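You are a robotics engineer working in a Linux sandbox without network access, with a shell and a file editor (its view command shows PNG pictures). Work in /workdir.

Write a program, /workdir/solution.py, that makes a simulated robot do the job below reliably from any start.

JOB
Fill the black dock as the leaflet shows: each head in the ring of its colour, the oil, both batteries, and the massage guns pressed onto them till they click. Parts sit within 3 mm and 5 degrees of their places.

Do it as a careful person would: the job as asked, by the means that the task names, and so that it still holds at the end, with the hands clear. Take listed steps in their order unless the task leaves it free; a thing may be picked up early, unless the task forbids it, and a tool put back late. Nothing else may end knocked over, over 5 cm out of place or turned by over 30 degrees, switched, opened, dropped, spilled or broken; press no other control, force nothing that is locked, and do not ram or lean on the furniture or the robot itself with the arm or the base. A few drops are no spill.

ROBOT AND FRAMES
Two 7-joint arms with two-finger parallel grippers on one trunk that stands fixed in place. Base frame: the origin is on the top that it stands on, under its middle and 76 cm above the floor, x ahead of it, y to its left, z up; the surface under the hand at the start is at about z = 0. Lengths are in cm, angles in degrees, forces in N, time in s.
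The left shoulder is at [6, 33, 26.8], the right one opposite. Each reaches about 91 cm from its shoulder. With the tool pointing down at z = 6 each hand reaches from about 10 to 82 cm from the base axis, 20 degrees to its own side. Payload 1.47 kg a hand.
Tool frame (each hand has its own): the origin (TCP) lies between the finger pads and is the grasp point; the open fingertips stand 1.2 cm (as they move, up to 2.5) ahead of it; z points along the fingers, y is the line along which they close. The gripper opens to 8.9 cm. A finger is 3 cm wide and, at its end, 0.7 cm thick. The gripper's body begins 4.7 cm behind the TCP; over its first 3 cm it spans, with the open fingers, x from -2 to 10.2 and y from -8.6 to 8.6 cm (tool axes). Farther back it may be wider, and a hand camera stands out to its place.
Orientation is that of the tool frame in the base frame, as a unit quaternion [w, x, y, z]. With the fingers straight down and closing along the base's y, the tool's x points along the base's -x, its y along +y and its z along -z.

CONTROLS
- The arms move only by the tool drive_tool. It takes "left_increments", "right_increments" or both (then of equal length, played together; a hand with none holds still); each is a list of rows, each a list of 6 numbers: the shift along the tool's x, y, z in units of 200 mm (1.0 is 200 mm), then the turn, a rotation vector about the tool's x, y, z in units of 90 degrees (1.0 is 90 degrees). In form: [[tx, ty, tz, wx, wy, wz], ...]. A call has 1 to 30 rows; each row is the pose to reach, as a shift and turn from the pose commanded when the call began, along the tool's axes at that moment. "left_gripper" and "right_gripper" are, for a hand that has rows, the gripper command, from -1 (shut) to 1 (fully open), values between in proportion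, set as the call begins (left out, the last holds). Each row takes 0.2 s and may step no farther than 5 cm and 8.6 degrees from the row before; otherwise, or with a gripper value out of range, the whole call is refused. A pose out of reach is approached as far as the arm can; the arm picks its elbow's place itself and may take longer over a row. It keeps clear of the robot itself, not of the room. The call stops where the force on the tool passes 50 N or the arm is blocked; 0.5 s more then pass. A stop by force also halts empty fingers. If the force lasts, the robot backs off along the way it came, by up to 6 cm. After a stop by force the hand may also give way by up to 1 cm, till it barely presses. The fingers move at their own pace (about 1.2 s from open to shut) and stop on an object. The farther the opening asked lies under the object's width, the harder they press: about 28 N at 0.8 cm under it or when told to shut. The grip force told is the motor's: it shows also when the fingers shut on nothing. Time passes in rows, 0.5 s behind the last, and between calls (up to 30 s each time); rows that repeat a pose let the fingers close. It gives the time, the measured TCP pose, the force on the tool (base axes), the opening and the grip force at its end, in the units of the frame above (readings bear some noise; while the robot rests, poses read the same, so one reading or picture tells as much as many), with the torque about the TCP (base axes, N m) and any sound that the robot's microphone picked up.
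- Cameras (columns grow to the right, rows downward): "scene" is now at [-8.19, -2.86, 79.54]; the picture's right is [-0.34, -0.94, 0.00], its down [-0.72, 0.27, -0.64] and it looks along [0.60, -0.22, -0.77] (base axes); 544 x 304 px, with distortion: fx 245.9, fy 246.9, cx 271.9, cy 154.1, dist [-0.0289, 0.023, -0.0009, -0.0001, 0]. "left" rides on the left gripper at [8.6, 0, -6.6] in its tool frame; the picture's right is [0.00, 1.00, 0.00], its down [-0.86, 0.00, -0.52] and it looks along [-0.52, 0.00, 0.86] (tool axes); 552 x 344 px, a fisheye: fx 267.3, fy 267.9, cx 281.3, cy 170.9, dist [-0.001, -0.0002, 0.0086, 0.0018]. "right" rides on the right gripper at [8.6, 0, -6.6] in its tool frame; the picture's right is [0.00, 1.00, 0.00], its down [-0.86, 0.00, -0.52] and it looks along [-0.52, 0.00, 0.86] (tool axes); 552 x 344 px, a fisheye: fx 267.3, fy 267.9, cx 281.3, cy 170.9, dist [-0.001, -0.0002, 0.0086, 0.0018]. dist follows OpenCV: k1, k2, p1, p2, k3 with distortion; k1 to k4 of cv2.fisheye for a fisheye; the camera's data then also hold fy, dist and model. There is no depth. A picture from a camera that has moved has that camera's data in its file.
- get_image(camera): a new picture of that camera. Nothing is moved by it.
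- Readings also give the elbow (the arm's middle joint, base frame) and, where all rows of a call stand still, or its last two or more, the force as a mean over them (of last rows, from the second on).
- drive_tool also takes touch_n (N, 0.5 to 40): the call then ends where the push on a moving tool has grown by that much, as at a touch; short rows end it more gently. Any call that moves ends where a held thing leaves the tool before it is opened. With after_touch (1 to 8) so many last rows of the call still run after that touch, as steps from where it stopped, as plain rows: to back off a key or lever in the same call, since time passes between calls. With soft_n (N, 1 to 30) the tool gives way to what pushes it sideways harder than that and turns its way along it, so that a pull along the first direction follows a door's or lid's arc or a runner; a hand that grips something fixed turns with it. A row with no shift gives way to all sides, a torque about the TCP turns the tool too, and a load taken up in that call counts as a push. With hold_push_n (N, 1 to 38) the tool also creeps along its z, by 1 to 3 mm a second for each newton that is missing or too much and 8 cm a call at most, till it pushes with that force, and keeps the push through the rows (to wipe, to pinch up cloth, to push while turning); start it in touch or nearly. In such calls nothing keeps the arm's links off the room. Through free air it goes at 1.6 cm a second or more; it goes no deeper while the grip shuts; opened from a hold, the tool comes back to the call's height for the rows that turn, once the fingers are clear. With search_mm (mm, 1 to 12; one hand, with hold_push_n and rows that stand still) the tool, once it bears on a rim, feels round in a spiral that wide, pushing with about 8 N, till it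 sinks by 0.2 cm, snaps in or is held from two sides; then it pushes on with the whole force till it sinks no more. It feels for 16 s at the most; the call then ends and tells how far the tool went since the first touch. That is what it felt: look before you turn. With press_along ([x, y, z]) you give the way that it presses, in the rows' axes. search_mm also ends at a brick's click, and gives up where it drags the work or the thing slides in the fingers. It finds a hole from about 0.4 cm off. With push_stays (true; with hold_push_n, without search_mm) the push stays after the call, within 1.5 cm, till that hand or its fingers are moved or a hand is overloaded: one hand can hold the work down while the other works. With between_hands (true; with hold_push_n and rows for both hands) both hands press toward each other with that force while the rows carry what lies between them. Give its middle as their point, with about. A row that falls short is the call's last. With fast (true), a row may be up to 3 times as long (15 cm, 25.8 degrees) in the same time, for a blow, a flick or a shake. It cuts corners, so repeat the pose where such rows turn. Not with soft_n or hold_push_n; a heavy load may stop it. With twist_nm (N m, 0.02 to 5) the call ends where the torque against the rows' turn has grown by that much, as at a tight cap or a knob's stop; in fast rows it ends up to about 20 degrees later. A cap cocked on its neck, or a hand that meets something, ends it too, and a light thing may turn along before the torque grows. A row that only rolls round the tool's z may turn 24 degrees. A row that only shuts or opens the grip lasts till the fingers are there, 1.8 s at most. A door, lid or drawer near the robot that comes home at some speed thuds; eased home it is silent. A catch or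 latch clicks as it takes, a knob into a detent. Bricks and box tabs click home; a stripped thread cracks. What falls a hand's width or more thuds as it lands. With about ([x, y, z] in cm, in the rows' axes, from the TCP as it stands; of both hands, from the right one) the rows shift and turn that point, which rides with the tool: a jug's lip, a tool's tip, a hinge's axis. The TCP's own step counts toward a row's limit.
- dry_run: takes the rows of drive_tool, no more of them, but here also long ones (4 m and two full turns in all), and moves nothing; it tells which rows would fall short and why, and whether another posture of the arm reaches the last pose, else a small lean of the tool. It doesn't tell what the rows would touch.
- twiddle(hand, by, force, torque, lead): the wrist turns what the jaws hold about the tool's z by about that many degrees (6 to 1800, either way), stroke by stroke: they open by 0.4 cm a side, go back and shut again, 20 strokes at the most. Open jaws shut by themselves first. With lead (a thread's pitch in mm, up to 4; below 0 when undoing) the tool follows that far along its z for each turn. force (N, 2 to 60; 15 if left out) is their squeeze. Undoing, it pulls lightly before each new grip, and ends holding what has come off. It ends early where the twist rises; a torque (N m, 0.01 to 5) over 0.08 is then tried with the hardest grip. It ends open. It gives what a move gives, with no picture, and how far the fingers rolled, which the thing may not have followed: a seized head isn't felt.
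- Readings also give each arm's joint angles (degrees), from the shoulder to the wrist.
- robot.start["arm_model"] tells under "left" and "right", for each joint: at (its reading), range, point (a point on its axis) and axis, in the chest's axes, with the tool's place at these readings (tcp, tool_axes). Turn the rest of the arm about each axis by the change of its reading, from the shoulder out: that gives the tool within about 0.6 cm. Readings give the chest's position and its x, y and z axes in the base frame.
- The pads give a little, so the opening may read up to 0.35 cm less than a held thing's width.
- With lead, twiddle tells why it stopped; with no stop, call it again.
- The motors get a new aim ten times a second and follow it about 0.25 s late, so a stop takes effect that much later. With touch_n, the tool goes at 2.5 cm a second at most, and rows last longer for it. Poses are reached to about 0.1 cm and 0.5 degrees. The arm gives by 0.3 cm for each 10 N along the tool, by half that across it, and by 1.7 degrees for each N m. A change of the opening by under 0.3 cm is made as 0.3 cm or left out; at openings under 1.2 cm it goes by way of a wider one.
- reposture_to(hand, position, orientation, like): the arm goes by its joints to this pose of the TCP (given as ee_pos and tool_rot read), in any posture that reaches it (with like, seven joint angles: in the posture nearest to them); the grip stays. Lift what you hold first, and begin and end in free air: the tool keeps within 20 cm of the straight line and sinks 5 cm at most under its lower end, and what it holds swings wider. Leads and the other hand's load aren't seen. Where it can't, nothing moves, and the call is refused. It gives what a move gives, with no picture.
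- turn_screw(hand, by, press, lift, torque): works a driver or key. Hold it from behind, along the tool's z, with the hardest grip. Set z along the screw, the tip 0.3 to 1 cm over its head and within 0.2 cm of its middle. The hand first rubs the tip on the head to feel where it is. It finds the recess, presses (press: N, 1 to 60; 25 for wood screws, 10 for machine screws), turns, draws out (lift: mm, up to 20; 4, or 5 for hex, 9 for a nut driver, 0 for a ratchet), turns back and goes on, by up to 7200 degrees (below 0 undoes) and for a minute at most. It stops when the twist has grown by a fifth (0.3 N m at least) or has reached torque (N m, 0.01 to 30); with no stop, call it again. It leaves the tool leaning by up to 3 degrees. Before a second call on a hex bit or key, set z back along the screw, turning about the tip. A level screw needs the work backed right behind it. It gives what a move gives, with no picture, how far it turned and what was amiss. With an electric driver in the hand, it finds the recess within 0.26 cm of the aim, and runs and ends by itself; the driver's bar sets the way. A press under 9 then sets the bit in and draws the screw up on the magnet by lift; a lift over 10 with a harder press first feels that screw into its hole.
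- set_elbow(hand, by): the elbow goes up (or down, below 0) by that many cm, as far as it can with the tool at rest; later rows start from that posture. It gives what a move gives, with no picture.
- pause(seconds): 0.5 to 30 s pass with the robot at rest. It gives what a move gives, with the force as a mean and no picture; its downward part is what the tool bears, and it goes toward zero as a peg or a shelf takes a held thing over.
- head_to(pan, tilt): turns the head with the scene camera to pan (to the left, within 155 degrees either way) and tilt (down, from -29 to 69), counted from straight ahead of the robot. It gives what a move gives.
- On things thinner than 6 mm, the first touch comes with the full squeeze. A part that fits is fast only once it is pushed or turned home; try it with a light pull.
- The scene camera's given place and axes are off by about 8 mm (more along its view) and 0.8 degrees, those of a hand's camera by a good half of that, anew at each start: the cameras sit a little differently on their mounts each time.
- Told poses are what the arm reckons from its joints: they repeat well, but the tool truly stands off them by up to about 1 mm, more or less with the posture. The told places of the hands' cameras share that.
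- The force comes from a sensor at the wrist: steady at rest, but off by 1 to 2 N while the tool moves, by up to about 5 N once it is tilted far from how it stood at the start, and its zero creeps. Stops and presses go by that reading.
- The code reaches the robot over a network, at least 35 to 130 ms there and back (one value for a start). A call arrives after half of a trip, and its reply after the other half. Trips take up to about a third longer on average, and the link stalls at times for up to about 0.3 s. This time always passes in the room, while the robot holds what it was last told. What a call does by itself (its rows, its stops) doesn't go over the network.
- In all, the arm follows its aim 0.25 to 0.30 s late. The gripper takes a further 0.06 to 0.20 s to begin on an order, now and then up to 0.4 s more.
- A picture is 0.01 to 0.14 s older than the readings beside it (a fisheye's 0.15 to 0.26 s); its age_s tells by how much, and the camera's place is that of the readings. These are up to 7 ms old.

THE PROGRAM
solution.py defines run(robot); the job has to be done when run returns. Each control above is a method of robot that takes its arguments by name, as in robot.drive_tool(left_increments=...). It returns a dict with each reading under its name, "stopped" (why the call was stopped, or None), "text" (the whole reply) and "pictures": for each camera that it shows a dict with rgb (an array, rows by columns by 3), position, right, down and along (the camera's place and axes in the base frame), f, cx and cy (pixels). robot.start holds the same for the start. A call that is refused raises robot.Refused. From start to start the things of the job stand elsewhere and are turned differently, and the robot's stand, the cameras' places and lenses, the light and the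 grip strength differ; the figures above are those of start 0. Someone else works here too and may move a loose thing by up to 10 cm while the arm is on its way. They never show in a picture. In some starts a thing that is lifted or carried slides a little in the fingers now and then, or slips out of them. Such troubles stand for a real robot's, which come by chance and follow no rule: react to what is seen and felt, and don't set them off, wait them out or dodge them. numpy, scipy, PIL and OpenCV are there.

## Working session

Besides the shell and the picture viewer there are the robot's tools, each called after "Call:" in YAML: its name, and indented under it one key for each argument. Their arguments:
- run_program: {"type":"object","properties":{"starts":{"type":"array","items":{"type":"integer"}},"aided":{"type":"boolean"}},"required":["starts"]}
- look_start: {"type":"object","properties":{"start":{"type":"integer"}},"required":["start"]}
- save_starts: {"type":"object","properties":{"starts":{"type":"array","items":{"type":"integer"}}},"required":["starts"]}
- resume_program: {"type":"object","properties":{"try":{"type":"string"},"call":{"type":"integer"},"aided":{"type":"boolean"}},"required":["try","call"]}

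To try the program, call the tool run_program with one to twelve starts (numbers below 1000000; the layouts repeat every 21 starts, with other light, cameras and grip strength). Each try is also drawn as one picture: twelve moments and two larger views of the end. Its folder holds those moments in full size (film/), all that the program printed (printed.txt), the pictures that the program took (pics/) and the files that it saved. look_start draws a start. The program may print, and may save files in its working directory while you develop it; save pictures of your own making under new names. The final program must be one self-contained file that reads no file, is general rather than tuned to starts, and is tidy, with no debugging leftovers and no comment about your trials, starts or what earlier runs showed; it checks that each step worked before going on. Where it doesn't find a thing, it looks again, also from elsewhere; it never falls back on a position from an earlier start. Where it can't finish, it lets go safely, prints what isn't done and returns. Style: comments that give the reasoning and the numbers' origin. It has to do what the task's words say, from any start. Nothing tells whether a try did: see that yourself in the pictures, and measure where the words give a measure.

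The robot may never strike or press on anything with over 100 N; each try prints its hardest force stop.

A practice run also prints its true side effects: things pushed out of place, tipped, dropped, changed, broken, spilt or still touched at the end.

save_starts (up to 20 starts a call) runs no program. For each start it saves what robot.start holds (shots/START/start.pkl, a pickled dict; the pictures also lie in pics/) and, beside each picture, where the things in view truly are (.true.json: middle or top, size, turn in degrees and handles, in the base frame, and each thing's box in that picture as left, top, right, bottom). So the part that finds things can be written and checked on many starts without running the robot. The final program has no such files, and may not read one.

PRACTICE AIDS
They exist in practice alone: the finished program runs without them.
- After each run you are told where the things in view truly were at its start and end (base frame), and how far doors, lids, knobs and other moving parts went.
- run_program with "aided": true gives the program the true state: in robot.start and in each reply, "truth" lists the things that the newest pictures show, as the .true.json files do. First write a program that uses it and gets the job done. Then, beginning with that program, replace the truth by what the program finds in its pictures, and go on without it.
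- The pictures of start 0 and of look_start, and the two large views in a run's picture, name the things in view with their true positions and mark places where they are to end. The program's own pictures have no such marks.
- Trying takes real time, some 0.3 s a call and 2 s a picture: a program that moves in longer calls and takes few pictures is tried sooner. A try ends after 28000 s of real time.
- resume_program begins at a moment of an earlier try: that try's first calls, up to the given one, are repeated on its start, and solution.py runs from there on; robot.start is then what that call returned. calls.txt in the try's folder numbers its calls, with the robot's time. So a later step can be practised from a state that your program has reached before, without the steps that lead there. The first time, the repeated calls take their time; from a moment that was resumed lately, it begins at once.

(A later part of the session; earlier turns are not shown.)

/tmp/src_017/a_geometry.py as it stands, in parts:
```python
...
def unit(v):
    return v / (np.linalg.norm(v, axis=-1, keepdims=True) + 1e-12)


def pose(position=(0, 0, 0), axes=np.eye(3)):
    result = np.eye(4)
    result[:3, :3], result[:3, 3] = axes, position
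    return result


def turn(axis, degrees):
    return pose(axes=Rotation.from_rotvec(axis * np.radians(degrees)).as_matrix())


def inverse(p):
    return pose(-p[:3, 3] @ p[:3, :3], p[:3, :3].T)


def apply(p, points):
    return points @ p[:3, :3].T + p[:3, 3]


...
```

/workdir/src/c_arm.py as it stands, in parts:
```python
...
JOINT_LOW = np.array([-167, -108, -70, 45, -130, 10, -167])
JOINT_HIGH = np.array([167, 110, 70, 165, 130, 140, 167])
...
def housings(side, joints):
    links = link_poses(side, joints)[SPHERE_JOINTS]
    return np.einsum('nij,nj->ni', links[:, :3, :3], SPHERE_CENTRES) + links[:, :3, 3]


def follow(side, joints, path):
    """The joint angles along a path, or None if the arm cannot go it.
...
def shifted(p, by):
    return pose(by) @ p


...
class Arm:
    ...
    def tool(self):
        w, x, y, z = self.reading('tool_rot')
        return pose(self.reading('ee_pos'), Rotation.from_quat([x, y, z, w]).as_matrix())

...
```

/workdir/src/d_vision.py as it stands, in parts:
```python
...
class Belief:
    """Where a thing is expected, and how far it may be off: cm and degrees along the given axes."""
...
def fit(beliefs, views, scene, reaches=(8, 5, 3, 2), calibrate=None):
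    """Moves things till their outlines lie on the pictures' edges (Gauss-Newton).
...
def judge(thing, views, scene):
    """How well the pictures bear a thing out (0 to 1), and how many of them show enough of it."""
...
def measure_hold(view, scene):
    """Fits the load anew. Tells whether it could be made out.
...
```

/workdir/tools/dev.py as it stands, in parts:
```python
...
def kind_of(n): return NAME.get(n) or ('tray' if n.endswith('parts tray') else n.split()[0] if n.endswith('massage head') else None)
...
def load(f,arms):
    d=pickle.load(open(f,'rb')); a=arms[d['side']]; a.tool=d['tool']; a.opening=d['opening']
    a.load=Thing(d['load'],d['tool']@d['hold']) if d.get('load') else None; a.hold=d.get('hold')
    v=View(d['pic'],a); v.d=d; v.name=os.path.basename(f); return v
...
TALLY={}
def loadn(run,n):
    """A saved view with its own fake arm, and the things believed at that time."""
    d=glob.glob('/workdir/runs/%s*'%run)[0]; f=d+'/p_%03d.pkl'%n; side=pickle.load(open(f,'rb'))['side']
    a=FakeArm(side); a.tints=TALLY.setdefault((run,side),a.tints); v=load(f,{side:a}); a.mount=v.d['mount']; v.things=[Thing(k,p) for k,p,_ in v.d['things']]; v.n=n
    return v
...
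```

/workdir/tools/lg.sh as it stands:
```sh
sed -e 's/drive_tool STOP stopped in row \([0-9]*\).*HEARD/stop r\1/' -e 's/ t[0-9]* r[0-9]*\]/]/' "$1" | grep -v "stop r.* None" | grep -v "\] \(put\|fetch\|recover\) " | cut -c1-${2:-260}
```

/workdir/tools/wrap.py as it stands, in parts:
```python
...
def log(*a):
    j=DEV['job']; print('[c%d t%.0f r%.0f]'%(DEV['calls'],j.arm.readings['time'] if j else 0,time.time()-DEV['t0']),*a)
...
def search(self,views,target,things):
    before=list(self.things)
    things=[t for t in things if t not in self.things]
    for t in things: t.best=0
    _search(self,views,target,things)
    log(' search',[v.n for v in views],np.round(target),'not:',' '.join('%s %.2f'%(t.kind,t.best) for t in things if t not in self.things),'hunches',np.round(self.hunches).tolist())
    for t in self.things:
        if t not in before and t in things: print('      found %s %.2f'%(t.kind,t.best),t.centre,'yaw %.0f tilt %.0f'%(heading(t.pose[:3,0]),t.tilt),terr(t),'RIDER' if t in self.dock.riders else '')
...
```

```bash
cd /workdir; for f in runs/020*/log.txt; do echo $f; grep -B4 -A1 "SEARCH" $f | grep -v "STOP\|SEARCH\|^--" | cut -c1-230; done; grep -h -A2 "lower . oil" runs/01[5-9]*/log.txt | grep -v "STOP\|^--" | cut -c1-150 | tail -40
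```

```text
runs/020_start31/log.txt
[c236 t573 r579]  check [54] cushion 0.94/1 d0.05 a0.0  | bullet 0.95/1 d0.09 a0.3  | flat 0.88/1 d0.09 a0.2 
[c236 t573 r579] lower r battery [ 62.  -12.6   6.4] y177 l2 c0.94 q[10. 31. 12. 97. -8. 51. 29.]
[c238 t579 r586]  feel left 2.08 F [-1.6 -0.6 -0.3] off [-0.   -0.07  2.08]
runs/020_start32/log.txt
[c177 t469 r494]  check [40] 
[c177 t469 r494] lower r ball [ 64.4 -13.    6. ] y-166 l15 c0.52 q[  3.  29.  18. 106. -18.  33.  18.]
[c179 t475 r499]  feel left 2.05 F [0. 0. 0.] off [-0.03  0.02  2.05]
[c184 t498 r531]  check [41] dock 0.77/1 d0.01 a1.0 err[-0.   -0.02  0.02] y-0 t0/0 | wedge 0.85/1 d0.08 a1.7  | fork 0.97/1 d0.12 a2.0  | bullet 1.00/1 d0.18 a0.9  | flat 0.82/1 d0.12 a0.8  | ball 1.00/1 d0.19 a0.8 err[ 0.04  0.0
runs/020_start33/log.txt
[c182 t422 r427]  check [44] cushion 0.76/1 d0.25 a0.7  | wedge 0.83/1 d0.12 a2.7  | fork 0.93/1 d0.05 a0.3  | ball 1.00/1 d0.06 a0.2 
[c182 t422 r427] lower r oil [ 55.  -24.8   7. ] y-172 l0 c0.95 q[  7.  14.   2. 120.  -0.  46.   2.]
[c184 t428 r432]  feel left 1.92 F [ 0.  -0.7 -0.5] off [-0.02 -0.    1.92]
[c189 t451 r467]  check [45] cushion 0.82/1 d0.32 a0.2  | wedge 0.74/1 d0.15 a1.2  | fork 0.82/1 d0.24 a0.6  | ball 0.82/1 d0.32 a0.1  | oil 0.81/1 d0.07 a0.5 err[ 0.13 -0.07 -0.  ] y-0 t0/0
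runs/020_start36/log.txt
[c179 t417 r448]  check [42] wedge 0.87/1 d0.18 a1.9  | fork 0.86/1 d0.06 a0.9 
[c179 t417 r448] lower r oil [ 48.8 -20.7   6.9] y-163 l0 c0.95 q[ 21.   6.  -5. 131.   1.  43.  -1.]
[c181 t424 r454]  feel left 1.88 F [ 0.1 -0.3 -0.5] off [-0.01 -0.03  1.88]
[c186 t441 r478]  check [43] LOST wedge 0.04/1 d0.21 a4.0 err[ 0.55 -0.06 -0.02] y5 t0/0 | LOST fork 0.03/1 d0.16 a6.3 err[ 1.01 -0.11  0.11] y8 t0/0 | LOST oil 0.16/1 d0.47 a0.4 err[0.68 0.15 0.07] y-0 t0/0
runs/020_start38/log.txt
[c147 t352 r361]  check [36] bullet 1.00/1 d0.06 a0.0 
[c147 t352 r361] lower r flat [ 66.1 -25.4   6.4] y-175 l15 c0.87 q[  7.  25.   0. 110.  -2.  30.   4.]
[c149 t358 r366]  feel left 1.95 F [-0.2 -0.6  0.1] off [0.06 0.01 1.95]
[c154 t382 r397]  check [37] dock 0.76/1 d0.23 a0.8 err[0.13 0.01 0.02] y-0 t0/0 | wedge 0.94/1 d0.24 a2.1  | fork 0.97/1 d0.17 a0.2  | bullet 0.97/1 d0.37 a1.1  | flat 0.97/1 d0.25 a0.5 err[ 0.17 -0.08  0.14] y-0 t0/0
runs/020_start46/log.txt
[c147 t346 r373]  check [34] oil 0.79/1 d0.20 a1.0  | cushion 0.82/1 d0.20 a0.1  | bullet 0.97/1 d0.11 a0.1 
[c147 t346 r373] lower r flat [ 55.2 -24.9   6.2] y119 l30 c0.51 q[ 36.  15. -18. 126. -39.  42. 110.]
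[c149 t352 r379]  feel left 2.12 F [-0.5  0.1  0.1] off [-0.08 -0.03  2.12]
[c166 t392 r422]  check [38] oil 0.81/1 d0.28 a0.2  | wedge 0.57/1 d0.20 a3.2  | fork 0.96/1 d0.17 a1.7  | bullet 0.79/1 d0.16 a0.2  | flat 0.97/1 d0.22 a0.1 
[c166 t392 r422] lower r ball [ 47.7 -25.3   6. ] y-136 l0 c0.82 q[  2.   3.   8. 137.  -1.  40. -33.]
[c168 t398 r428]  feel left 1.98 F [ 0.4  0.1 -0.5] off [ 0.08 -0.06  1.98]
[c173 t422 r458]  check [39] oil 0.82/1 d0.02 a0.3  | wedge 0.50/1 d0.13 a4.5  | fork 0.88/1 d0.11 a0.4  | bullet 0.79/1 d0.20 a0.1  | flat 0.92/1 d0.19 a0.1  | ball 0.95/1 d0.13 a0.0 err[ 0.08 -0.03 -0.01] y-0 t0/0
[c223 t529 r561]  check [50] dock 0.94/1 d0.14 a0.1 err[ 0.   -0.08  0.02] y-1 t0/0 | wedge 0.95/1 d0.13 a0.9  | gun 0.92/1 d0.10 a0.1  | fork 0.97/1 d0.15 a0.1  | flat 1.00/1 d0.14 a0.3  | ball 1.00/1 d0.18 a0.1  | oil 0.99/1 d0.
[c223 t529 r561] lower r battery [ 47.7 -12.1   6.3] y178 l16 c0.75 q[ 26.   4.   2. 140. -21.  24.  48.]
[c225 t535 r568]  feel left 2.00 F [-0.5  0.  -2.3] off [ 0.05 -0.03  2.  ]
[c230 t558 r611]  check [51] wedge 0.98/1 d0.07 a0.9  | gun 0.94/1 d0.03 a0.4  | fork 0.94/1 d0.07 a0.1  | flat 1.00/1 d0.06 a0.1  | ball 0.94/1 d0.10 a0.0  | oil 0.95/1 d0.07 a0.5  | battery 0.87/1 d0.20 a1.5 err[ 0.05 -0.1   0.0
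[c405 t846 r872] lower r oil [ 53.2 -19.7   8.4] y-154 l0 c0.95 q[ 11.  12.   5. 121.  -2.  47.  -9.]
[c407 t855 r882]  feel left 0.26 F [-0.2 -0.8  0. ] off [-0.05 -0.01  0.26]
[c175 t406 r418] lower r oil [ 53.3 -25.9   8.4] y-125 l0 c0.95 q[  9.   9.  -1. 124.   1.  47. -47.]
[c177 t415 r425]  feel left 0.26 F [-0.5 -0.3  0.2] off [ 0.03 -0.01  0.26]
[c185 t412 r432] lower r oil [ 60.9 -13.5   8.2] y55 l0 c0.95 q[ 27.  28.  -9.  98.   5.  55. 141.]
[c187 t421 r439]  feel left 0.36 F [ 0.1 -0.6  0.9] off [0.07 0.02 0.36]
[c176 t426 r485] lower r oil [ 50.5 -25.5   8.4] y-169 l0 c0.95 q[  6.   5.   4. 130.  -0.  46.  -2.]
[c178 t435 r493]  feel left 0.24 F [ 0.  -0.2  1.5] off [0.04 0.05 0.24]
[c162 t356 r388] lower r oil [ 51.1 -20.8   8.3] y-169 l0 c0.95 q[ 14.   7.   2. 126.  -0.  46.   4.]
[c164 t364 r397]  feel left 0.31 F [-0.6 -0.1  0.6] off [ 0.07 -0.01  0.31]
[c163 t366 r406] lower r oil [ 56.  -20.6   8.4] y-160 l0 c0.95 q[ 14.  16.  -0. 115.  -0.  49.  -6.]
[c165 t374 r415]  feel left 0.28 F [ 0.  -0.5  0.9] off [ 0.01 -0.03  0.28]
[c167 t377 r423] lower r oil [ 53.2 -19.7   8.4] y-170 l0 c0.95 q[ 23.  12.  -8. 121.   2.  47.   4.]
[c169 t385 r434]  feel left 0.27 F [-0.3  0.1  0. ] off [-0.01 -0.02  0.27]
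[c1207 t2894 r2527] lower r oil [ 46.1 -36.    7.6] y165 l0 c2.99 SPOT q[  1.  -3.  -5. 140.  -0.  43.  11.]
[c1209 t2902 r2536]  feel left 0.26 F [ 0.3  0.6 -0.3] off [-0.    0.03  0.27]
[c1280 t3066 r2725] lower r oil [ 46.1 -36.    7.7] y179 l1 c2.99 SPOT q[ 17.  -3. -22. 140.  -1.  43.  -3.]
[c1282 t3075 r2732]  feel left 0.23 F [ 0.6  0.8 -0.6] off [ 0.07 -0.    0.23]
[c1399 t3315 r2994] lower r oil [ 46.  -23.9   7.6] y180 l0 c2.71 SPOT q[ 20.  -1.  -8. 138.  -1.  43.  13.]
[c1401 t3324 r3003]  feel left 0.26 F [ 0.   0.6 -0.9] off [0.04 0.02 0.26]
[c1556 t3698 r3391] lower r oil [ 46.1 -36.    7.6] y165 l0 c2.99 SPOT q[ 30.  -3. -34. 140.  -3.  43.  13.]
[c1558 t3707 r3399]  feel left 0.20 F [ 0.4  0.9 -0.4] off [ 0.09 -0.01  0.2 ]
[c1660 t3911 r3599] lower r oil [ 46.1 -23.9   7.5] y180 l0 c2.66 SPOT q[ 29.  -1. -16. 138.  -0.  43.  13.]
[c1662 t3919 r3605]  feel left 0.27 F [ 0.2  0.8 -0.4] off [ 0.05 -0.03  0.27]
[c1775 t4173 r3845] lower r oil [ 46.2 -23.9   7.6] y-165 l0 c2.80 SPOT q[ 14.  -1.  -1. 138.  -0.  43.  -2.]
[c1777 t4181 r3853]  feel left 0.23 F [ 0.7  0.7 -0.4] off [0.07 0.   0.23]
[c164 t377 r415] lower r oil [ 50.4 -20.5   8.3] y-166 l0 c0.95 q[ 17.   6.  -1. 128.   0.  45.   2.]
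[c166 t386 r425]  feel left 0.30 F [-0.2 -0.3  0.3] off [-0.   -0.04  0.3 ]
[c177 t444 r505] lower r oil [ 50.4 -25.4   6.9] y-168 l0 c0.95 q[  6.   6.   3. 131.  -0.  43.  -1.]
[c179 t453 r516]  feel left 0.28 F [ 0.  -0.3  1. ] off [ 0.03 -0.03  0.27]
[c165 t400 r447] lower r oil [ 47.6 -19.9   6.9] y-160 l0 c0.95 q[ 24.   4.  -6. 134.   0.  42.  -3.]
[c167 t407 r454]  feel left 1.92 F [-0.6  0.5 -1.2] off [-0.02 -0.04  1.92]
[c194 t451 r504] lower r oil [ 55.5 -12.3   7. ] y-151 l0 c0.95 q[ 14.  21.  10. 111.  -5.  49.  -2.]
[c196 t459 r515]  feel left 0.30 F [0.5 0.  0.6] off [ 0.06 -0.03  0.3 ]
[c213 t517 r587] lower r oil [ 50.  -19.3   6.9] y-165 l0 c0.95 q[ -2.   8.  20. 129.  -4.  43.   6.]
[c215 t526 r596]  feel left 0.32 F [0.3 0.1 0.2] off [0.05 0.05 0.32]
[c238 t535 r594] lower r oil [ 56.1 -22.1   7. ] y-164 l0 c0.95 q[ 12.  16.   0. 117.   0.  47.  -4.]
[c240 t544 r604]  feel left 0.28 F [ 0.  -0.5 -0.2] off [0.02 0.02 0.28]
[c172 t419 r469] lower r oil [ 65.9 -19.9   6.9] y-171 l0 c0.95 q[ -2.  36.  18.  89. -13.  57.  11.]
[c174 t428 r480]  feel left 0.27 F [0.2 0.3 0.1] off [0.01 0.06 0.27]
```

```bash
cd /workdir; cat > tools/t_put.py <<'E'
exec(open('/workdir/tools/dev.py').read())
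import re
# the views just before a part is lowered into the dock
cases=[]
for d in sorted(glob.glob('/workdir/runs/01[679]_*')+glob.glob('/workdir/runs/02*')):
    L=open(d+'/log.txt').read().splitlines(); n=None
    for i,l in enumerate(L):
        m=re.search(r' hold (\d+) ',l)
        if m: n=int(m.group(1))
        if ' lower ' in l and 'SPOT' not in l and n<110:
            f=[x for x in L[i:i+4] if 'feel left' in x]
            if f: cases.append((d.split('/')[-1],n,float(f[0].split('feel left')[1].split()[0])))
out=[]
for run in sorted({c[0] for c in cases}):
    V={}
    for f in sorted(glob.glob('/workdir/runs/%s/p_*.pkl'%run))[:110]:
        n=int(f[-7:-4]); v=loadn(run,n)
        for c in cases:
            if c[:2]==(run,n): v.left=c[2]; v.run=run; v.after=pickle.load(open(f[:-7]+'%03d.pkl'%(n+1),'rb'))['things'] if os.path.exists(f[:-7]+'%03d.pkl'%(n+1)) else None; out.append(dict(run=run,n=n,left=c[2],tints=v.arm.tints.copy()))
pickle.dump(out,open('/tmp/cases.pkl','wb')); print(len(out))
for r in ('016','017','019','020'): print(r,sum(c['left']>1.2 for c in out if c['run'][:3]==r),sum(c['run'][:3]==r for c in out))
E
sed -i "s#d=glob.glob('/workdir/runs/%s\*'%run)\[0\]#d=(glob.glob('/workdir/runs/%s'%run)+glob.glob('/workdir/runs/%s*'%run))[0]#" tools/dev.py; OMP_NUM_THREADS=1 python tools/t_put.py; python - <<'E'
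import pickle
d=pickle.load(open('/workdir/runs/020_start36/p_042.pkl','rb'))
for u in d['truth'][:4]: print(u)
E
```

```text
237
016 1 56
017 5 52
019 7 60
020 8 69
{'name': 'massage gun dock', 'centre': [54.8, -20.5, 1.4], 'size': [23.6, 20.0, 2.8], 'yaw': 93.0, 'tilt': 0, 'foot_top_z': [0.0, 2.9]}
{'name': 'ball massage head', 'centre': [62.3, -27.7, 4.3], 'size': [4.2, 4.2, 6.9], 'yaw': 62.0, 'tilt': 0, 'foot_top_z': [0.8, 7.7]}
{'name': 'flat massage head', 'centre': [62.0, -20.2, 3.4], 'size': [3.8, 3.8, 5.2], 'yaw': 39.0, 'tilt': 0, 'foot_top_z': [0.8, 6.0]}
{'name': 'bullet massage head', 'centre': [61.7, -12.7, 4.2], 'size': [2.4, 2.4, 6.8], 'yaw': 118.0, 'tilt': 0, 'foot_top_z': [0.8, 7.6]}
```

View /workdir/runs/020_start36/film.png

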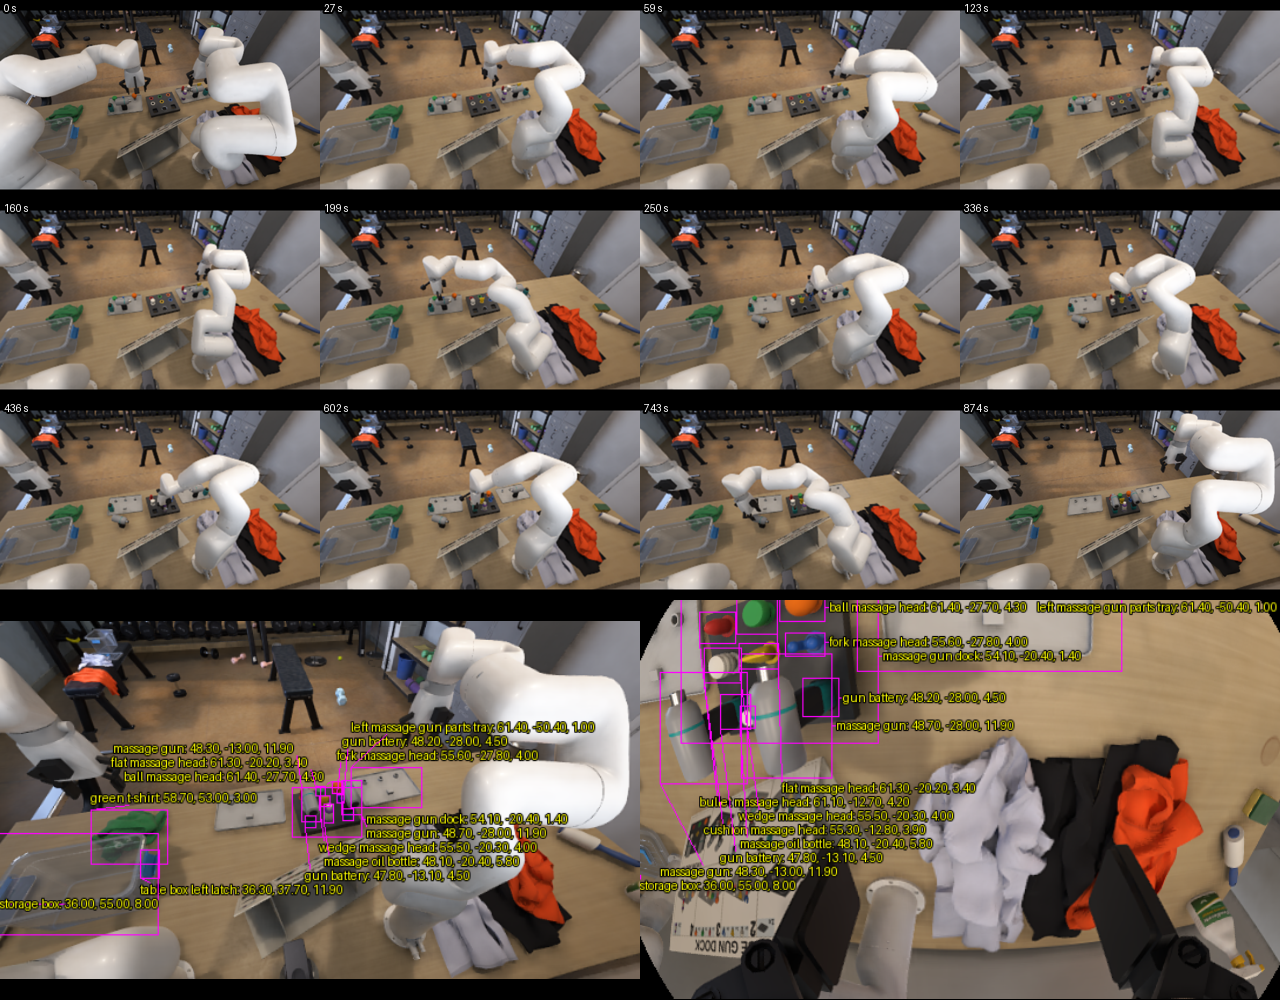

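```bash
cd /workdir; cat > tools/t_put2.py <<'E'
exec(open('/workdir/tools/dev.py').read())
cases=pickle.load(open('/tmp/cases.pkl','rb'))
def get(c,n=None):
    TALLY.clear(); n=n or c['n']; f='/workdir/runs/%s/p_%03d.pkl'%(c['run'],n); side=pickle.load(open(f,'rb'))['side']
    TALLY[c['run'],side]=c['tints'].copy(); return loadn(c['run'],n)
def truth(v,kind,near):
    us=[u for u in v.d['truth'] if kind_of(u['name'])==kind]
    return min(us,key=lambda u:np.linalg.norm(near-u['centre'])) if us else None
def errors(v,part,dock):
    u=truth(v,part.kind,part.centre); d=truth(v,'dock',dock.centre)
    if not u or not d: return None
    e_part=part.centre-u['centre']
    Dt=pose((*d['centre'][:2],0))@turn(Z,d['yaw']); loc=apply(inverse(dock.pose),part.centre)
    e_dock=part.centre-apply(Dt,loc)
    lv=unit(v.tool[:3,0]*(1,1,0)); A=np.array([lv,np.cross(Z,lv)])
    return np.r_[A@e_part,A@e_dock]
if __name__=='__main__':
  R=collections.defaultdict(list)
  for c in cases[int(sys.argv[1])::2]:
    v=get(c); a=v.arm; part=a.load; dock=next(t for t in v.things if t.kind=='dock'); d0=dock.pose; h0=a.hold
    def hold(aside,across=.08):
        closing=v.tool[:3,1]; level=unit(np.cross(closing,Z)); axes=np.c_[level,closing,np.cross(level,closing)]
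        a.hold=h0; measure_hold(v,v.things)
        if aside:
            b=Belief(part,(aside,across,1),(.025,.05,.025),axes,apply(inverse(a.hold),Z)); fit([b],[v],v.things,(3,2,2))
        v.blockers[1].pose=part.pose
    hold(0)
    E={}
    E['h0 dnone']=errors(v,part,dock)
    if E['h0 dnone'] is None: continue
    fit([Belief(dock,(.5,.5,1e-3),(.012,.012,5))],[v],v.things); s,w=judge(dock,[v],v.things); d1=dock.pose
    E['h0 dloose']=errors(v,part,dock)
    if not w: dock.pose=d0
    E['h0 dcur']=errors(v,part,dock)
    dock.pose=d0; fit([Belief(dock,(.1,.1,1e-3),(.012,.012,.3))],[v],v.things,(4,3,2)); E['h0 dtight']=errors(v,part,dock)
    for aside in (.06,.12,.3):
        hold(aside); E['h%s dtight'%aside]=errors(v,part,dock)
    for k,e in E.items(): R[k].append((c['run'],c['n'],part.kind,c['left'],w,s,e))
  pickle.dump(R,open('/tmp/R%s.pkl'%sys.argv[1],'wb'))
E
export OMP_NUM_THREADS=1; python tools/t_put2.py 0 & python tools/t_put2.py 1; wait; cat > tools/t_put3.py <<'E'
import pickle,numpy as np
np.set_printoptions(precision=3,suppress=True,linewidth=200)
A,B=[pickle.load(open('/tmp/R%d.pkl'%i,'rb')) for i in (0,1)]
for k in A:
    r=A[k]+B[k]; e=np.array([x[-1] for x in r]); rel=e[:,:2]-e[:,2:]; n=np.linalg.norm(rel,axis=1); ok=n<.6
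    print('%-14s'%k,len(r),ok.sum(),'mean',e[ok].mean(0),'sd',e[ok].std(0),'rel mean',rel[ok].mean(0),'sd',rel[ok].std(0),'>.2: %d'%(n>.2).sum())
k='h0 dcur' if 'h0 dcur' in A else list(A)[0]
for x in A[k]+B[k]:
    if x[3]>1.2: print(x[:5],x[-1],x[-1][:2]-x[-1][2:])
E
python tools/t_put3.py
```

```text
h0 dnone       237 237 mean [ 0.004 -0.044  0.014 -0.016] sd [0.074 0.058 0.089 0.084] rel mean [-0.01  -0.028] sd [0.098 0.081] >.2: 23
h0 dloose      237 236 mean [ 0.003 -0.044  0.012 -0.037] sd [0.074 0.058 0.077 0.069] rel mean [-0.009 -0.008] sd [0.08 0.06] >.2: 5
h0 dcur        237 237 mean [ 0.004 -0.044  0.017 -0.022] sd [0.074 0.058 0.085 0.08 ] rel mean [-0.013 -0.022] sd [0.088 0.075] >.2: 13
h0 dtight      237 237 mean [ 0.004 -0.044  0.013 -0.038] sd [0.074 0.058 0.075 0.067] rel mean [-0.009 -0.006] sd [0.076 0.058] >.2: 3
h0.06 dtight   237 237 mean [ 0.009 -0.045  0.013 -0.038] sd [0.078 0.058 0.075 0.067] rel mean [-0.005 -0.007] sd [0.081 0.058] >.2: 9
h0.12 dtight   237 237 mean [ 0.01  -0.045  0.013 -0.038] sd [0.08  0.058 0.075 0.067] rel mean [-0.004 -0.007] sd [0.084 0.058] >.2: 9
h0.3 dtight    237 237 mean [ 0.01  -0.045  0.013 -0.038] sd [0.082 0.058 0.075 0.067] rel mean [-0.003 -0.007] sd [0.085 0.058] >.2: 9
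('016_start5', 59, 'gun', 1.61, np.int64(0)) [-0.125 -0.124  0.096  0.001] [-0.221 -0.126]
('017_start13', 17, 'cushion', 1.83, np.int64(1)) [0.008 0.025 0.081 0.078] [-0.073 -0.053]
('017_start2', 43, 'battery', 1.97, np.int64(0)) [-0.008 -0.003  0.148 -0.179] [-0.156  0.176]
('017_start2', 60, 'gun', 2.11, np.int64(0)) [ 0.118 -0.017 -0.211 -0.268] [0.328 0.251]
('019_start13', 17, 'cushion', 1.8, np.int64(1)) [0.016 0.037 0.063 0.067] [-0.047 -0.03 ]
('019_start13', 34, 'flat', 2.21, np.int64(0)) [ 0.042 -0.081  0.154  0.091] [-0.112 -0.173]
('019_start22', 43, 'battery', 1.71, np.int64(0)) [-0.064 -0.05  -0.237  0.117] [ 0.173 -0.167]
('019_start28', 42, 'ball', 2.1, np.int64(0)) [-0.083 -0.029 -0.002 -0.112] [-0.08   0.083]
('020_start32', 40, 'ball', 2.05, np.int64(0)) [-0.011  0.033  0.066  0.153] [-0.077 -0.12 ]
('020_start33', 44, 'oil', 1.92, np.int64(0)) [ 0.068 -0.069  0.116 -0.02 ] [-0.048 -0.049]
('020_start46', 34, 'flat', 2.12, np.int64(0)) [-0.033 -0.072  0.043  0.076] [-0.076 -0.148]
('020_start46', 50, 'battery', 2.0, np.int64(1)) [ 0.06  -0.098  0.088  0.034] [-0.028 -0.132]
('017_start2', 14, 'cushion', 1.87, np.int64(1)) [-0.07   0.002  0.043 -0.053] [-0.113  0.055]
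('017_start6', 42, 'battery', 2.09, np.int64(0)) [-0.057 -0.164  0.098 -0.277] [-0.155  0.113]
('019_start13', 59, 'gun', 2.33, np.int64(0)) [0.027 0.    0.156 0.106] [-0.13  -0.106]
('019_start22', 39, 'oil', 1.92, np.int64(0)) [-0.015 -0.006  0.116  0.049] [-0.13  -0.054]
('019_start22', 55, 'gun', 1.72, np.int64(0)) [-0.086 -0.111  0.192 -0.077] [-0.278 -0.034]
('020_start31', 54, 'battery', 2.08, np.int64(0)) [-0.04  -0.026  0.079  0.069] [-0.119 -0.096]
('020_start36', 42, 'oil', 1.88, np.int64(0)) [-0.014  0.051  0.097  0.115] [-0.112 -0.063]
('020_start38', 36, 'flat', 1.95, np.int64(0)) [ 0.074 -0.018  0.095 -0.078] [-0.021  0.06 ]
('020_start46', 38, 'ball', 1.98, np.int64(0)) [ 0.112 -0.099  0.001  0.063] [ 0.11  -0.161]
```

```bash
cd /workdir; python - <<'E'
import pickle,numpy as np
np.set_printoptions(precision=2,suppress=True,linewidth=200)
A,B=[pickle.load(open('/tmp/R%d.pkl'%i,'rb')) for i in (0,1)]
r=A['h0 dloose']+B['h0 dloose']
print(np.sort([x[5] for x in r if not x[4]])[:40], sum(not x[4] for x in r)); print(np.sort([x[5] for x in r if x[4]])[:20])
for x in r:
    if np.linalg.norm(x[-1][:2]-x[-1][2:])>.2 or x[5]<.5: print(x)
E
for f in runs/01[679]*/log.txt runs/020*/log.txt; do grep -A3 SEARCH $f | grep -v SEARCH | grep -m3 -o "did not go down\|check .\{60\}" | head -3 | tr '\n' ';' ; done | tr ';' '\n' | head -40
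```

```text
[0.5  0.54 0.54 0.62 0.65 0.66 0.67 0.67 0.69 0.71 0.71 0.72 0.73 0.73 0.73 0.74 0.75 0.75 0.76 0.76 0.76 0.76 0.77 0.78 0.78 0.78 0.78 0.78 0.79 0.79 0.79 0.79 0.79 0.8  0.8  0.8  0.81 0.81 0.81
 0.81] 102
[0.45 0.61 0.63 0.7  0.75 0.75 0.76 0.76 0.76 0.76 0.77 0.77 0.78 0.78 0.78 0.78 0.78 0.78 0.79 0.79]
('016_start0', 59, 'gun', 0.46, np.int64(0), np.float64(0.5434336283185841), array([ 0.15, -0.05, -0.23,  0.25]))
('016_start2', 92, 'battery', 0.44, np.int64(1), np.float64(0.45161290322580644), array([-0.04, -0.05, -0.15, -0.09]))
('016_start9', 54, 'gun', 0.42, np.int64(0), np.float64(0.95), array([-0.09, -0.18,  0.09, -0.05]))
('017_start2', 60, 'gun', 2.11, np.int64(0), np.float64(0.5397247706422019), array([ 0.12, -0.02, -0.61, -0.2 ]))
('016_start5', 54, 'gun', 0.45, np.int64(0), np.float64(0.8812260536398467), array([-0.03, -0.1 ,  0.17, -0.04]))
('020_start38', 60, 'gun', 0.4, np.int64(0), np.float64(0.9725714285714286), array([-0.09, -0.04,  0.17, -0.05]))
check [60] cushion 0.76/1 d0.10 a0.3  | wedge 0.76/1 d0.11 a0.1  |
check [61] cushion 0.79/1 d0.06 a0.1  | fork 0.93/1 d0.10 a0.5  | 
check [18] dock 0.85/1 d0.11 a0.3 err[0.13 0.05 0.02] y0 t0/0 | ba
check [15] dock 0.83/1 d0.03 a0.0 err[-0.01  0.02  0.02] y-1 t0/0 
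check [44] dock 0.73/1 d0.08 a0.0 err[0.02 0.05 0.02] y-1 t0/0 | c
check [61] dock 0.74/1 d0.24 a0.2 err[-0.05  0.08  0.02] y-1 t0/0 
check [43] dock 0.74/1 d0.14 a0.1 err[ 0.03 -0.05  0.02] y-1 t0/0 
check [18] dock 0.91/1 d0.17 a0.1 err[0.11 0.03 0.02] y1 t0/0 | ba
check [35] dock 0.78/1 d0.06 a0.0 err[0.08 0.   0.02] y1 t0/0 | cu
check [60] cushion 0.85/1 d0.18 a0.3  | wedge 0.71/1 d0.08 a0.6  |
check [40] wedge 0.74/1 d0.17 a4.8  | fork 0.98/1 d0.10 a2.9  | ba
check [44] dock 0.70/1 d0.12 a0.7 err[-0.04 -0.08  0.02] y-0 t0/0 
check [56] cushion 1.00/1 d0.08 a0.2  | wedge 0.53/1 d0.20 a0.2  |
check [43] dock 0.82/1 d0.19 a0.0 err[-0.14  0.    0.02] y-0 t0/0 
check [55] dock 0.82/1 d0.06 a0.1 err[ 0.07 -0.01  0.02] y0 t0/0 |
check [41] dock 0.77/1 d0.01 a1.0 err[-0.   -0.02  0.02] y-0 t0/0 
check [45] cushion 0.82/1 d0.32 a0.2  | wedge 0.74/1 d0.15 a1.2  |
check [43] LOST wedge 0.04/1 d0.21 a4.0 err[ 0.55 -0.06 -0.02] y5 
check [37] dock 0.76/1 d0.23 a0.8 err[0.13 0.01 0.02] y-0 t0/0 | w
check [35] dock 0.98/1 d0.14 a0.1 err[-0.01  0.01  0.02] y-0 t0/0 
check [39] oil 0.82/1 d0.02 a0.3  | wedge 0.50/1 d0.13 a4.5  | for
check [51] wedge 0.98/1 d0.07 a0.9  | gun 0.94/1 d0.03 a0.4  | for
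```

```bash
cd /workdir; cat > tools/moves.py <<'E'
exec(open('/workdir/tools/dev.py').read())
for d in sorted(sum([glob.glob('/workdir/runs/%s*'%a) for a in sys.argv[1:]],[])):
    last={}; out=[]; held=collections.defaultdict(int)
    for f in sorted(glob.glob(d+'/p_*.pkl'))[:120]:
        D=pickle.load(open(f,'rb')); n=int(f[-7:-4])
        if 'things' not in D: break
        if D.get('load'): held[D['load']]=n
        for u in D['truth']:
            k=kind_of(u['name']) or u['name']; c=np.array(u['centre']); key=u['name']
            L=last.setdefault(key,[])
            m=[i for i,(p,_) in enumerate(L) if np.linalg.norm(p-c)<.6]
            if m: L[m[0]]=(c,n); continue
            if len(L)>=(2 if k in('gun','battery') else 1) and held[k]<=max(t for _,t in L)-2 and held[k]<n-1:
                p=min(L,key=lambda x:np.linalg.norm(x[0]-c)); out.append('%d %s %s (seen %d)'%(n,k,(c-p[0]).round(1),p[1]))
            L.append((c,n))
    print(d[14:],*out,sep=' | ')
E
python tools/moves.py 01 02 2>&1 | cut -c1-250
```

```text
Traceback (most recent call last):
  File "/workdir/tools/moves.py", line 5, in <module>
    D=pickle.load(open(f,'rb')); n=int(f[-7:-4])
                                   ~~~^^^^^^^^^^
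ValueError: invalid literal for int() with base 10: 'y_0'
```

```bash
cd /workdir; sed -i "s#/p_\*.pkl#/p_[0-9][0-9][0-9].pkl#" tools/moves.py; python tools/moves.py 01 02 2>&1 | cut -c1-250
```

```text
010_start0
011_start0
012_start0
013_start0
014_start20
014_start23
014_start26
014_start35
014_start39
014_start7
015_start8
016_start0
016_start14
016_start16
016_start2
016_start5
016_start9
017_start13 | 52 leaflet [1.2 0.  0. ] (seen 51)
017_start14
017_start16
017_start2
017_start3
017_start6
018_start3
019_start13 | 52 leaflet [2.2 0.  0. ] (seen 51)
019_start22
019_start25
019_start28 | 23 leaflet [ 1.1 -0.4  0. ] (seen 20)
019_start3
019_start41
020_start31
020_start32
020_start33
020_start36 | 43 dock [-0.7  0.1  0. ] (seen 42) | 43 ball [-0.9  0.   0. ] (seen 42) | 43 flat [-0.7  0.   0. ] (seen 42) | 43 bullet [-0.6  0.   0. ] (seen 42) | 43 fork [-0.9  0.1  0. ] (seen 42) | 43 wedge [-0.8  0.2  0. ] (seen 42) | 43 cushion 
020_start38
020_start46
```

```bash
cd /workdir; sh tools/lg.sh runs/019_start13/log.txt 200 | grep -B6 -A6 "check \[52\]"; sh tools/lg.sh runs/019_start28/log.txt 200 | grep -B3 -A14 "check \[20\]"; grep -h -A1 "found leaflet" runs/019_start13/log.txt runs/019_start28/log.txt runs/017_start13/log.txt| grep leaflet; cat > /tmp/t5.py <<'E'
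exec(open('/workdir/tools/dev.py').read())
for run in ['017_start13','019_start13','019_start28']:
    prev=None
    for f in sorted(glob.glob('/workdir/runs/%s/p_*.pkl'%run)):
        D=pickle.load(open(f,'rb'))
        for u in D['truth']:
            if kind_of(u['name'])=='leaflet' and (u['centre'],u['yaw'])!=prev: prev=(u['centre'],u['yaw']); print(run,f[-7:-4],u['centre'],u['yaw'],u['tilt'],u['size'])
E
python /tmp/t5.py
```

```text
[c214]  hold 50 battery ['0.91', '0.91', '0.92', '0.91', '0.92'] d [ 0.03  0.01 -0.01] rot [ 0. -0. -0.] w4.00 err[ 0.05  0.03 -0.02] y-0 t0/1
[c214]  check [50] wedge 0.87/1 d0.04 a0.6  | fork 0.91/1 d0.04 a2.8  | flat 1.00/1 d0.04 a0.5  | ball 1.00/1 d0.06 a0.2  | oil 0.90/1 d0.08 a0.6 
[c214] lower r battery [ 49.9 -32.9   6.3] y-93 l0 c0.94 q[ -1.   5.   1. 133.  -0.  42. -86.]
[c216]  feel left 0.34 F [-0.3  0.   0.9] off [ 0.04 -0.01  0.34]
[c220]  check [51] wedge 0.92/1 d0.05 a0.6  | fork 0.93/1 d0.04 a2.8  | flat 0.94/1 d0.04 a0.2  | ball 1.00/1 d0.07 a0.2  | oil 1.00/1 d0.03 a0.2  | battery 0.86/1 d0.05 a0.1 err[ 0.    0.08 -0.05] y-
[c220] take r gun [51.  -0.9  4.7] y-24 l47 c0.16 q[ -2.   2.   2. 132.  -0.  47. -87.]
[c223]  check [52] gun 0.92/1 d0.16 a2.0 err[ 0.1  -0.07 -0.02] y-13 t92/92 | tray 0.86/1 d0.49 a0.6  | battery 0.83/1 d0.15 a0.2 
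[c225]  feel left -0.03 F [-0.2 -0.4  0.8] off [ 0.01  0.05 -0.03]
[c229]  hold 53 gun ['0.97', '0.97', '0.53', '0.98', '0.05'] d [-0. -0.  0.] rot [-0.  0.  0.] w4.00 err[ 0.03 -0.12 -0.02] y1 t92/92
[c233]  hold 54 gun ['0.65', '0.13', '0.51', '0.18', '0.30'] d [ 0. -0. -0.] rot [0. 0. 0.] w4.00 err[-0.02 -0.04  0.15] y1 t0/1
[c233]  check [54] dock 0.65/1 d0.14 a0.1 err[0.07 0.17 0.02] y1 t0/0 | cushion 0.87/1 d0.16 a0.1  | wedge 0.80/1 d0.19 a2.7  | fork 0.81/1 d0.17 a2.4  | bullet 0.98/1 d0.18 a0.0  | battery 0.87/1 d0.
[c236]  hold 55 gun ['0.63', '0.11', '0.79', '0.39', '0.32'] d [-0.  0.  0.] rot [-0.  0. -0.] w4.00 err[-0.05  0.04  0.17] y0 t0/1
[c236]  check [55] 
[c76]  check [19] dock 0.83/1 d0.02 a0.0 err[-0.1  -0.01  0.02] y-0 t0/0 | cushion 0.82/1 d0.07 a0.2 
[c76] lower r wedge [ 57.4 -19.4   6.3] y180 l0 c0.87 q[ 11.  20.   4. 113.  -2.  47.  16.]
[c78]  feel left 0.34 F [ 0.  -0.2  0.4] off [ 0.04 -0.03  0.34]
[c82]  check [20] dock 0.84/1 d0.01 a0.0 err[-0.1  -0.02  0.02] y-0 t0/0 | cushion 0.89/1 d0.06 a0.1  | wedge 0.94/1 d0.02 a0.3 err[-0.09 -0.03 -0.02] y-1 t0/0
[c82] take r fork [67.1  8.8  7.3] y-80 l45 c0.44 q[ 10.  18.   4. 110.  -2.  52.  16.]
[c86]  check [21] battery 0.76/1 d0.07 a0.2  | gun 0.85/1 d0.06 a0.1  | ball 1.00/1 d0.08 a0.1  | flat 1.00/1 d0.06 a0.1  | fork 0.93/1 d0.07 a0.3 err[-0.12 -0.1   0.05] y0 t0/0 | tray 0.90/1 d0.05 a0
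[c88]  feel left 0.31 F [ 0.9 -0.6  0. ] off [ 0.2  -0.02  0.39]
[c92]  hold 22 fork ['0.90', '0.90', '0.90', '0.90', '0.90'] d [-0.34 -0.03  0.25] rot [-0. -0.  0.] w4.36 err[-0.09 -0.1  -0.09] y0 t0/0
[c93]    elbow [  4.  62.  37.  62.  15.  52. -88.] [ 19.  57.   9.  60.  43.  59. -98.]
[c97]  hold 23 fork ['0.91', '0.91', '0.91', '0.91', '0.91'] d [-0.01  0.1   0.05] rot [-0.  0.  0.] w4.36 err[-0.12  0.08 -0.1 ] y0 t1/1
[c97]  check [23] oil 0.64/1 d0.12 a1.0  | gun 0.92/1 d0.03 a0.9 
[c97] lower r fork [ 45.5 -43.    7.3] y120 l45 c1.60 SPOT q[ 31.  -7. -33. 153. -84.  40. 129.]
[c99]  feel left 0.18 F [0.1 0.3 1. ] off [-0.01  0.    0.18]
[c103]  check [24] oil 0.70/1 d0.00 a2.1  | gun 0.81/1 d0.01 a0.3  | fork 0.94/1 d0.09 a0.2 err[-0.07  0.08  0.05] y-0 t0/0
[c104]    elbow [ 35. -14. -26. 157. -77.  48. 130.] [ 35. -14. -26. 157. -77.  48. 130.]
[c104] take r fork [ 46.  -43.8   6.1] y120 l15 c1.60 q[ 35. -14. -26. 157. -77.  48. 130.]
[c107]  check [25] oil 0.63/1 d0.05 a0.2  | fork 0.88/1 d0.06 a0.2 err[-0.03  0.03  0.05] y0 t0/0
[c109]  feel left -0.08 F [0.1 0.  0.3] off [ 0.04 -0.07 -0.05]
      found leaflet 0.89 [ 27.51 -16.24  13.25] yaw 83 tilt 0 err[ 2.31  0.06 -0.05] y0 t0/0 
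      found leaflet 0.68 [ 31.11 -11.16  13.25] yaw 73 tilt 0 err[ 2.71  2.74 -0.05] y-0 t0/0 
      found leaflet 0.89 [ 27.48 -16.28  13.25] yaw 83 tilt 0 err[ 2.28  0.02 -0.05] y0 t0/0 
017_start13 001 [25.2, -16.3, 13.3] 83.0 0 [42.0, 19.3, 26.5]
017_start13 052 [26.4, -16.3, 13.3] 85.0 0 [42.0, 19.3, 26.5]
017_start13 111 [26.5, -16.3, 13.3] 85.0 0 [42.0, 19.3, 26.5]
019_start13 001 [25.2, -16.3, 13.3] 83.0 0 [42.0, 19.3, 26.5]
019_start13 052 [27.4, -16.3, 13.3] 87.0 0 [42.0, 19.3, 26.5]
019_start28 001 [28.4, -13.9, 13.3] 73.0 0 [42.0, 19.3, 26.5]
019_start28 023 [29.5, -14.3, 13.3] 73.0 0 [42.0, 19.3, 26.5]
```

```bash
cd /workdir; cat > tools/t_leaf.py <<'E'
exec(open('/workdir/tools/dev.py').read())
rows=[]
top=lambda P:apply(P,np.c_[np.linspace(-21,21,85),np.full(85,6.2),np.full(85,26.5)])
for d in sorted(glob.glob('/workdir/runs/01[4679]*')+glob.glob('/workdir/runs/02*')):
    fs=sorted(glob.glob(d+'/p_[0-9][0-9][0-9].pkl'))[:115]; Ds=[pickle.load(open(f,'rb')) for f in fs]; L=None
    for i,D in enumerate(Ds[:-1]):
        for u in D['truth']:
            if kind_of(u['name'])=='leaflet' and L is None: L=pose((*u['centre'][:2],0))@turn(Z,u['yaw'])
        if L is None or D['side']!='right': continue
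        path=[D['tool']]
        if Ds[i+1].get('load') and not D.get('load'): path=[D['tool']@pose(Z*k) for k in np.linspace(0,7,5)]
        if D.get('load') and not Ds[i+1].get('load'): path=[shifted(D['tool'],-Z*k) for k in np.linspace(0,4,4)]
        lo,hi=JOINT_LOW.copy(),JOINT_HIGH.copy(); JOINT_LOW[:]=-999; JOINT_HIGH[:]=999
        Q=follow('right',D['joints'],path); JOINT_LOW[:]=lo; JOINT_HIGH[:]=hi
        if not Q: continue
        est=[p for k,p,_ in D['things'] if k=='leaflet']
        best=None
        for q in Q:
            C=housings('right',q); dist=np.linalg.norm(C[:,None]-top(L)[None],axis=2).min(1); j=dist.argmin()
            e=np.linalg.norm(C[:,None]-top(est[0])[None],axis=2).min() if est else 0
            if best is None or dist[j]<best[0]: best=(dist[j],e,j,d[14:],i+1,q.round()[:3])
        rows.append(best)
rows.sort(key=lambda r:r[0])
for r in rows[:45]: print('%.2f est %.2f'%r[:2],*r[2:])
print(len(rows),[(t,sum(r[1]<t for r in rows if r[1])) for t in (4,4.5,5,5.5,6,6.5,7)])
E
python tools/t_leaf.py
```

```text
4.99 est 4.34 1 019_start41 16 [-20.  47.  -3.]
5.17 est 4.52 1 019_start41 17 [-20.  44.  -3.]
5.41 est 5.36 5 019_start28 21 [ 5. 66. 36.]
5.52 est 4.89 1 019_start41 41 [-24.  33.  -5.]
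5.82 est 5.18 1 019_start41 42 [-23.  30.  -6.]
5.95 est 5.13 0 019_start41 8 [-26.  21.  14.]
5.95 est 5.75 3 016_start16 69 [-125.  -61.  153.]
5.96 est 6.12 2 020_start32 19 [-15.  50. -14.]
6.03 est 6.34 1 017_start13 105 [-34.  40.   0.]
6.09 est 6.39 1 017_start13 73 [-40.  29.   6.]
6.09 est 6.22 5 019_start13 52 [ 7. 63. 23.]
6.10 est 5.41 1 019_start41 12 [-13.  42.  -3.]
6.11 est 6.05 5 019_start28 22 [ 4. 62. 37.]
6.11 est 6.23 5 017_start13 52 [ 7. 62. 22.]
6.14 est 6.17 35 016_start16 61 [ 36. -13. -20.]
6.14 est 5.65 0 016_start16 64 [-74. -34. 124.]
6.16 est 6.03 2 019_start28 17 [-20.  50.  -3.]
6.29 est 5.74 0 016_start16 63 [-78. -34. 120.]
6.29 est 5.60 1 019_start41 13 [-13.  39.  -4.]
6.31 est 6.60 0 020_start32 9 [-33.  10. -27.]
6.33 est 6.49 2 020_start32 20 [-15.  46. -14.]
6.37 est 6.57 2 017_start13 71 [-24.  46. -41.]
6.47 est 6.72 1 020_start32 46 [-23.  35.  -7.]
6.52 est 6.38 2 019_start28 18 [-20.  48.  -3.]
6.60 est 6.85 1 020_start32 47 [-24.  32.  -7.]
6.65 est 6.96 1 017_start13 90 [-35.  27. -25.]
6.69 est 6.90 2 019_start13 19 [-24.  44.  -8.]
6.71 est 6.91 2 017_start13 19 [-24.  43.  -7.]
6.75 est 7.03 0 020_start32 10 [-29. -10. -25.]
6.78 est 7.09 1 017_start13 104 [-36.  22.  -5.]
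6.87 est 7.19 1 019_start13 20 [-24.  41.  -8.]
6.88 est 6.06 0 019_start41 7 [-19.   3.   2.]
6.88 est 7.21 1 017_start13 20 [-24.  40.  -7.]
7.09 est 6.59 2 019_start41 43 [-3. 42. 28.]
7.10 est 7.04 2 016_start9 12 [-33.  43.  23.]
7.20 est 6.51 1 019_start41 6 [-15.  20.  -6.]
7.24 est 6.51 1 019_start41 24 [-5. 40. -4.]
7.25 est 7.53 0 020_start32 11 [-25.   9. -28.]
7.25 est 7.60 0 017_start13 109 [-34. -16.   5.]
7.26 est 7.13 2 020_start46 16 [-22.  45.   3.]
7.26 est 6.57 1 019_start41 53 [-12.  25.  -6.]
7.33 est 7.19 1 016_start9 13 [-33.  40.  24.]
7.38 est 7.17 1 019_start28 48 [-23.  37.  -7.]
7.45 est 7.22 2 016_start14 16 [-19.  46.  -5.]
7.45 est 7.24 2 017_start14 16 [-18.  46.  -5.]
1906 [(4, np.int64(0)), (4.5, np.int64(1)), (5, np.int64(3)), (5.5, np.int64(7)), (6, np.int64(11)), (6.5, np.int64(22)), (7, np.int64(41))]
```

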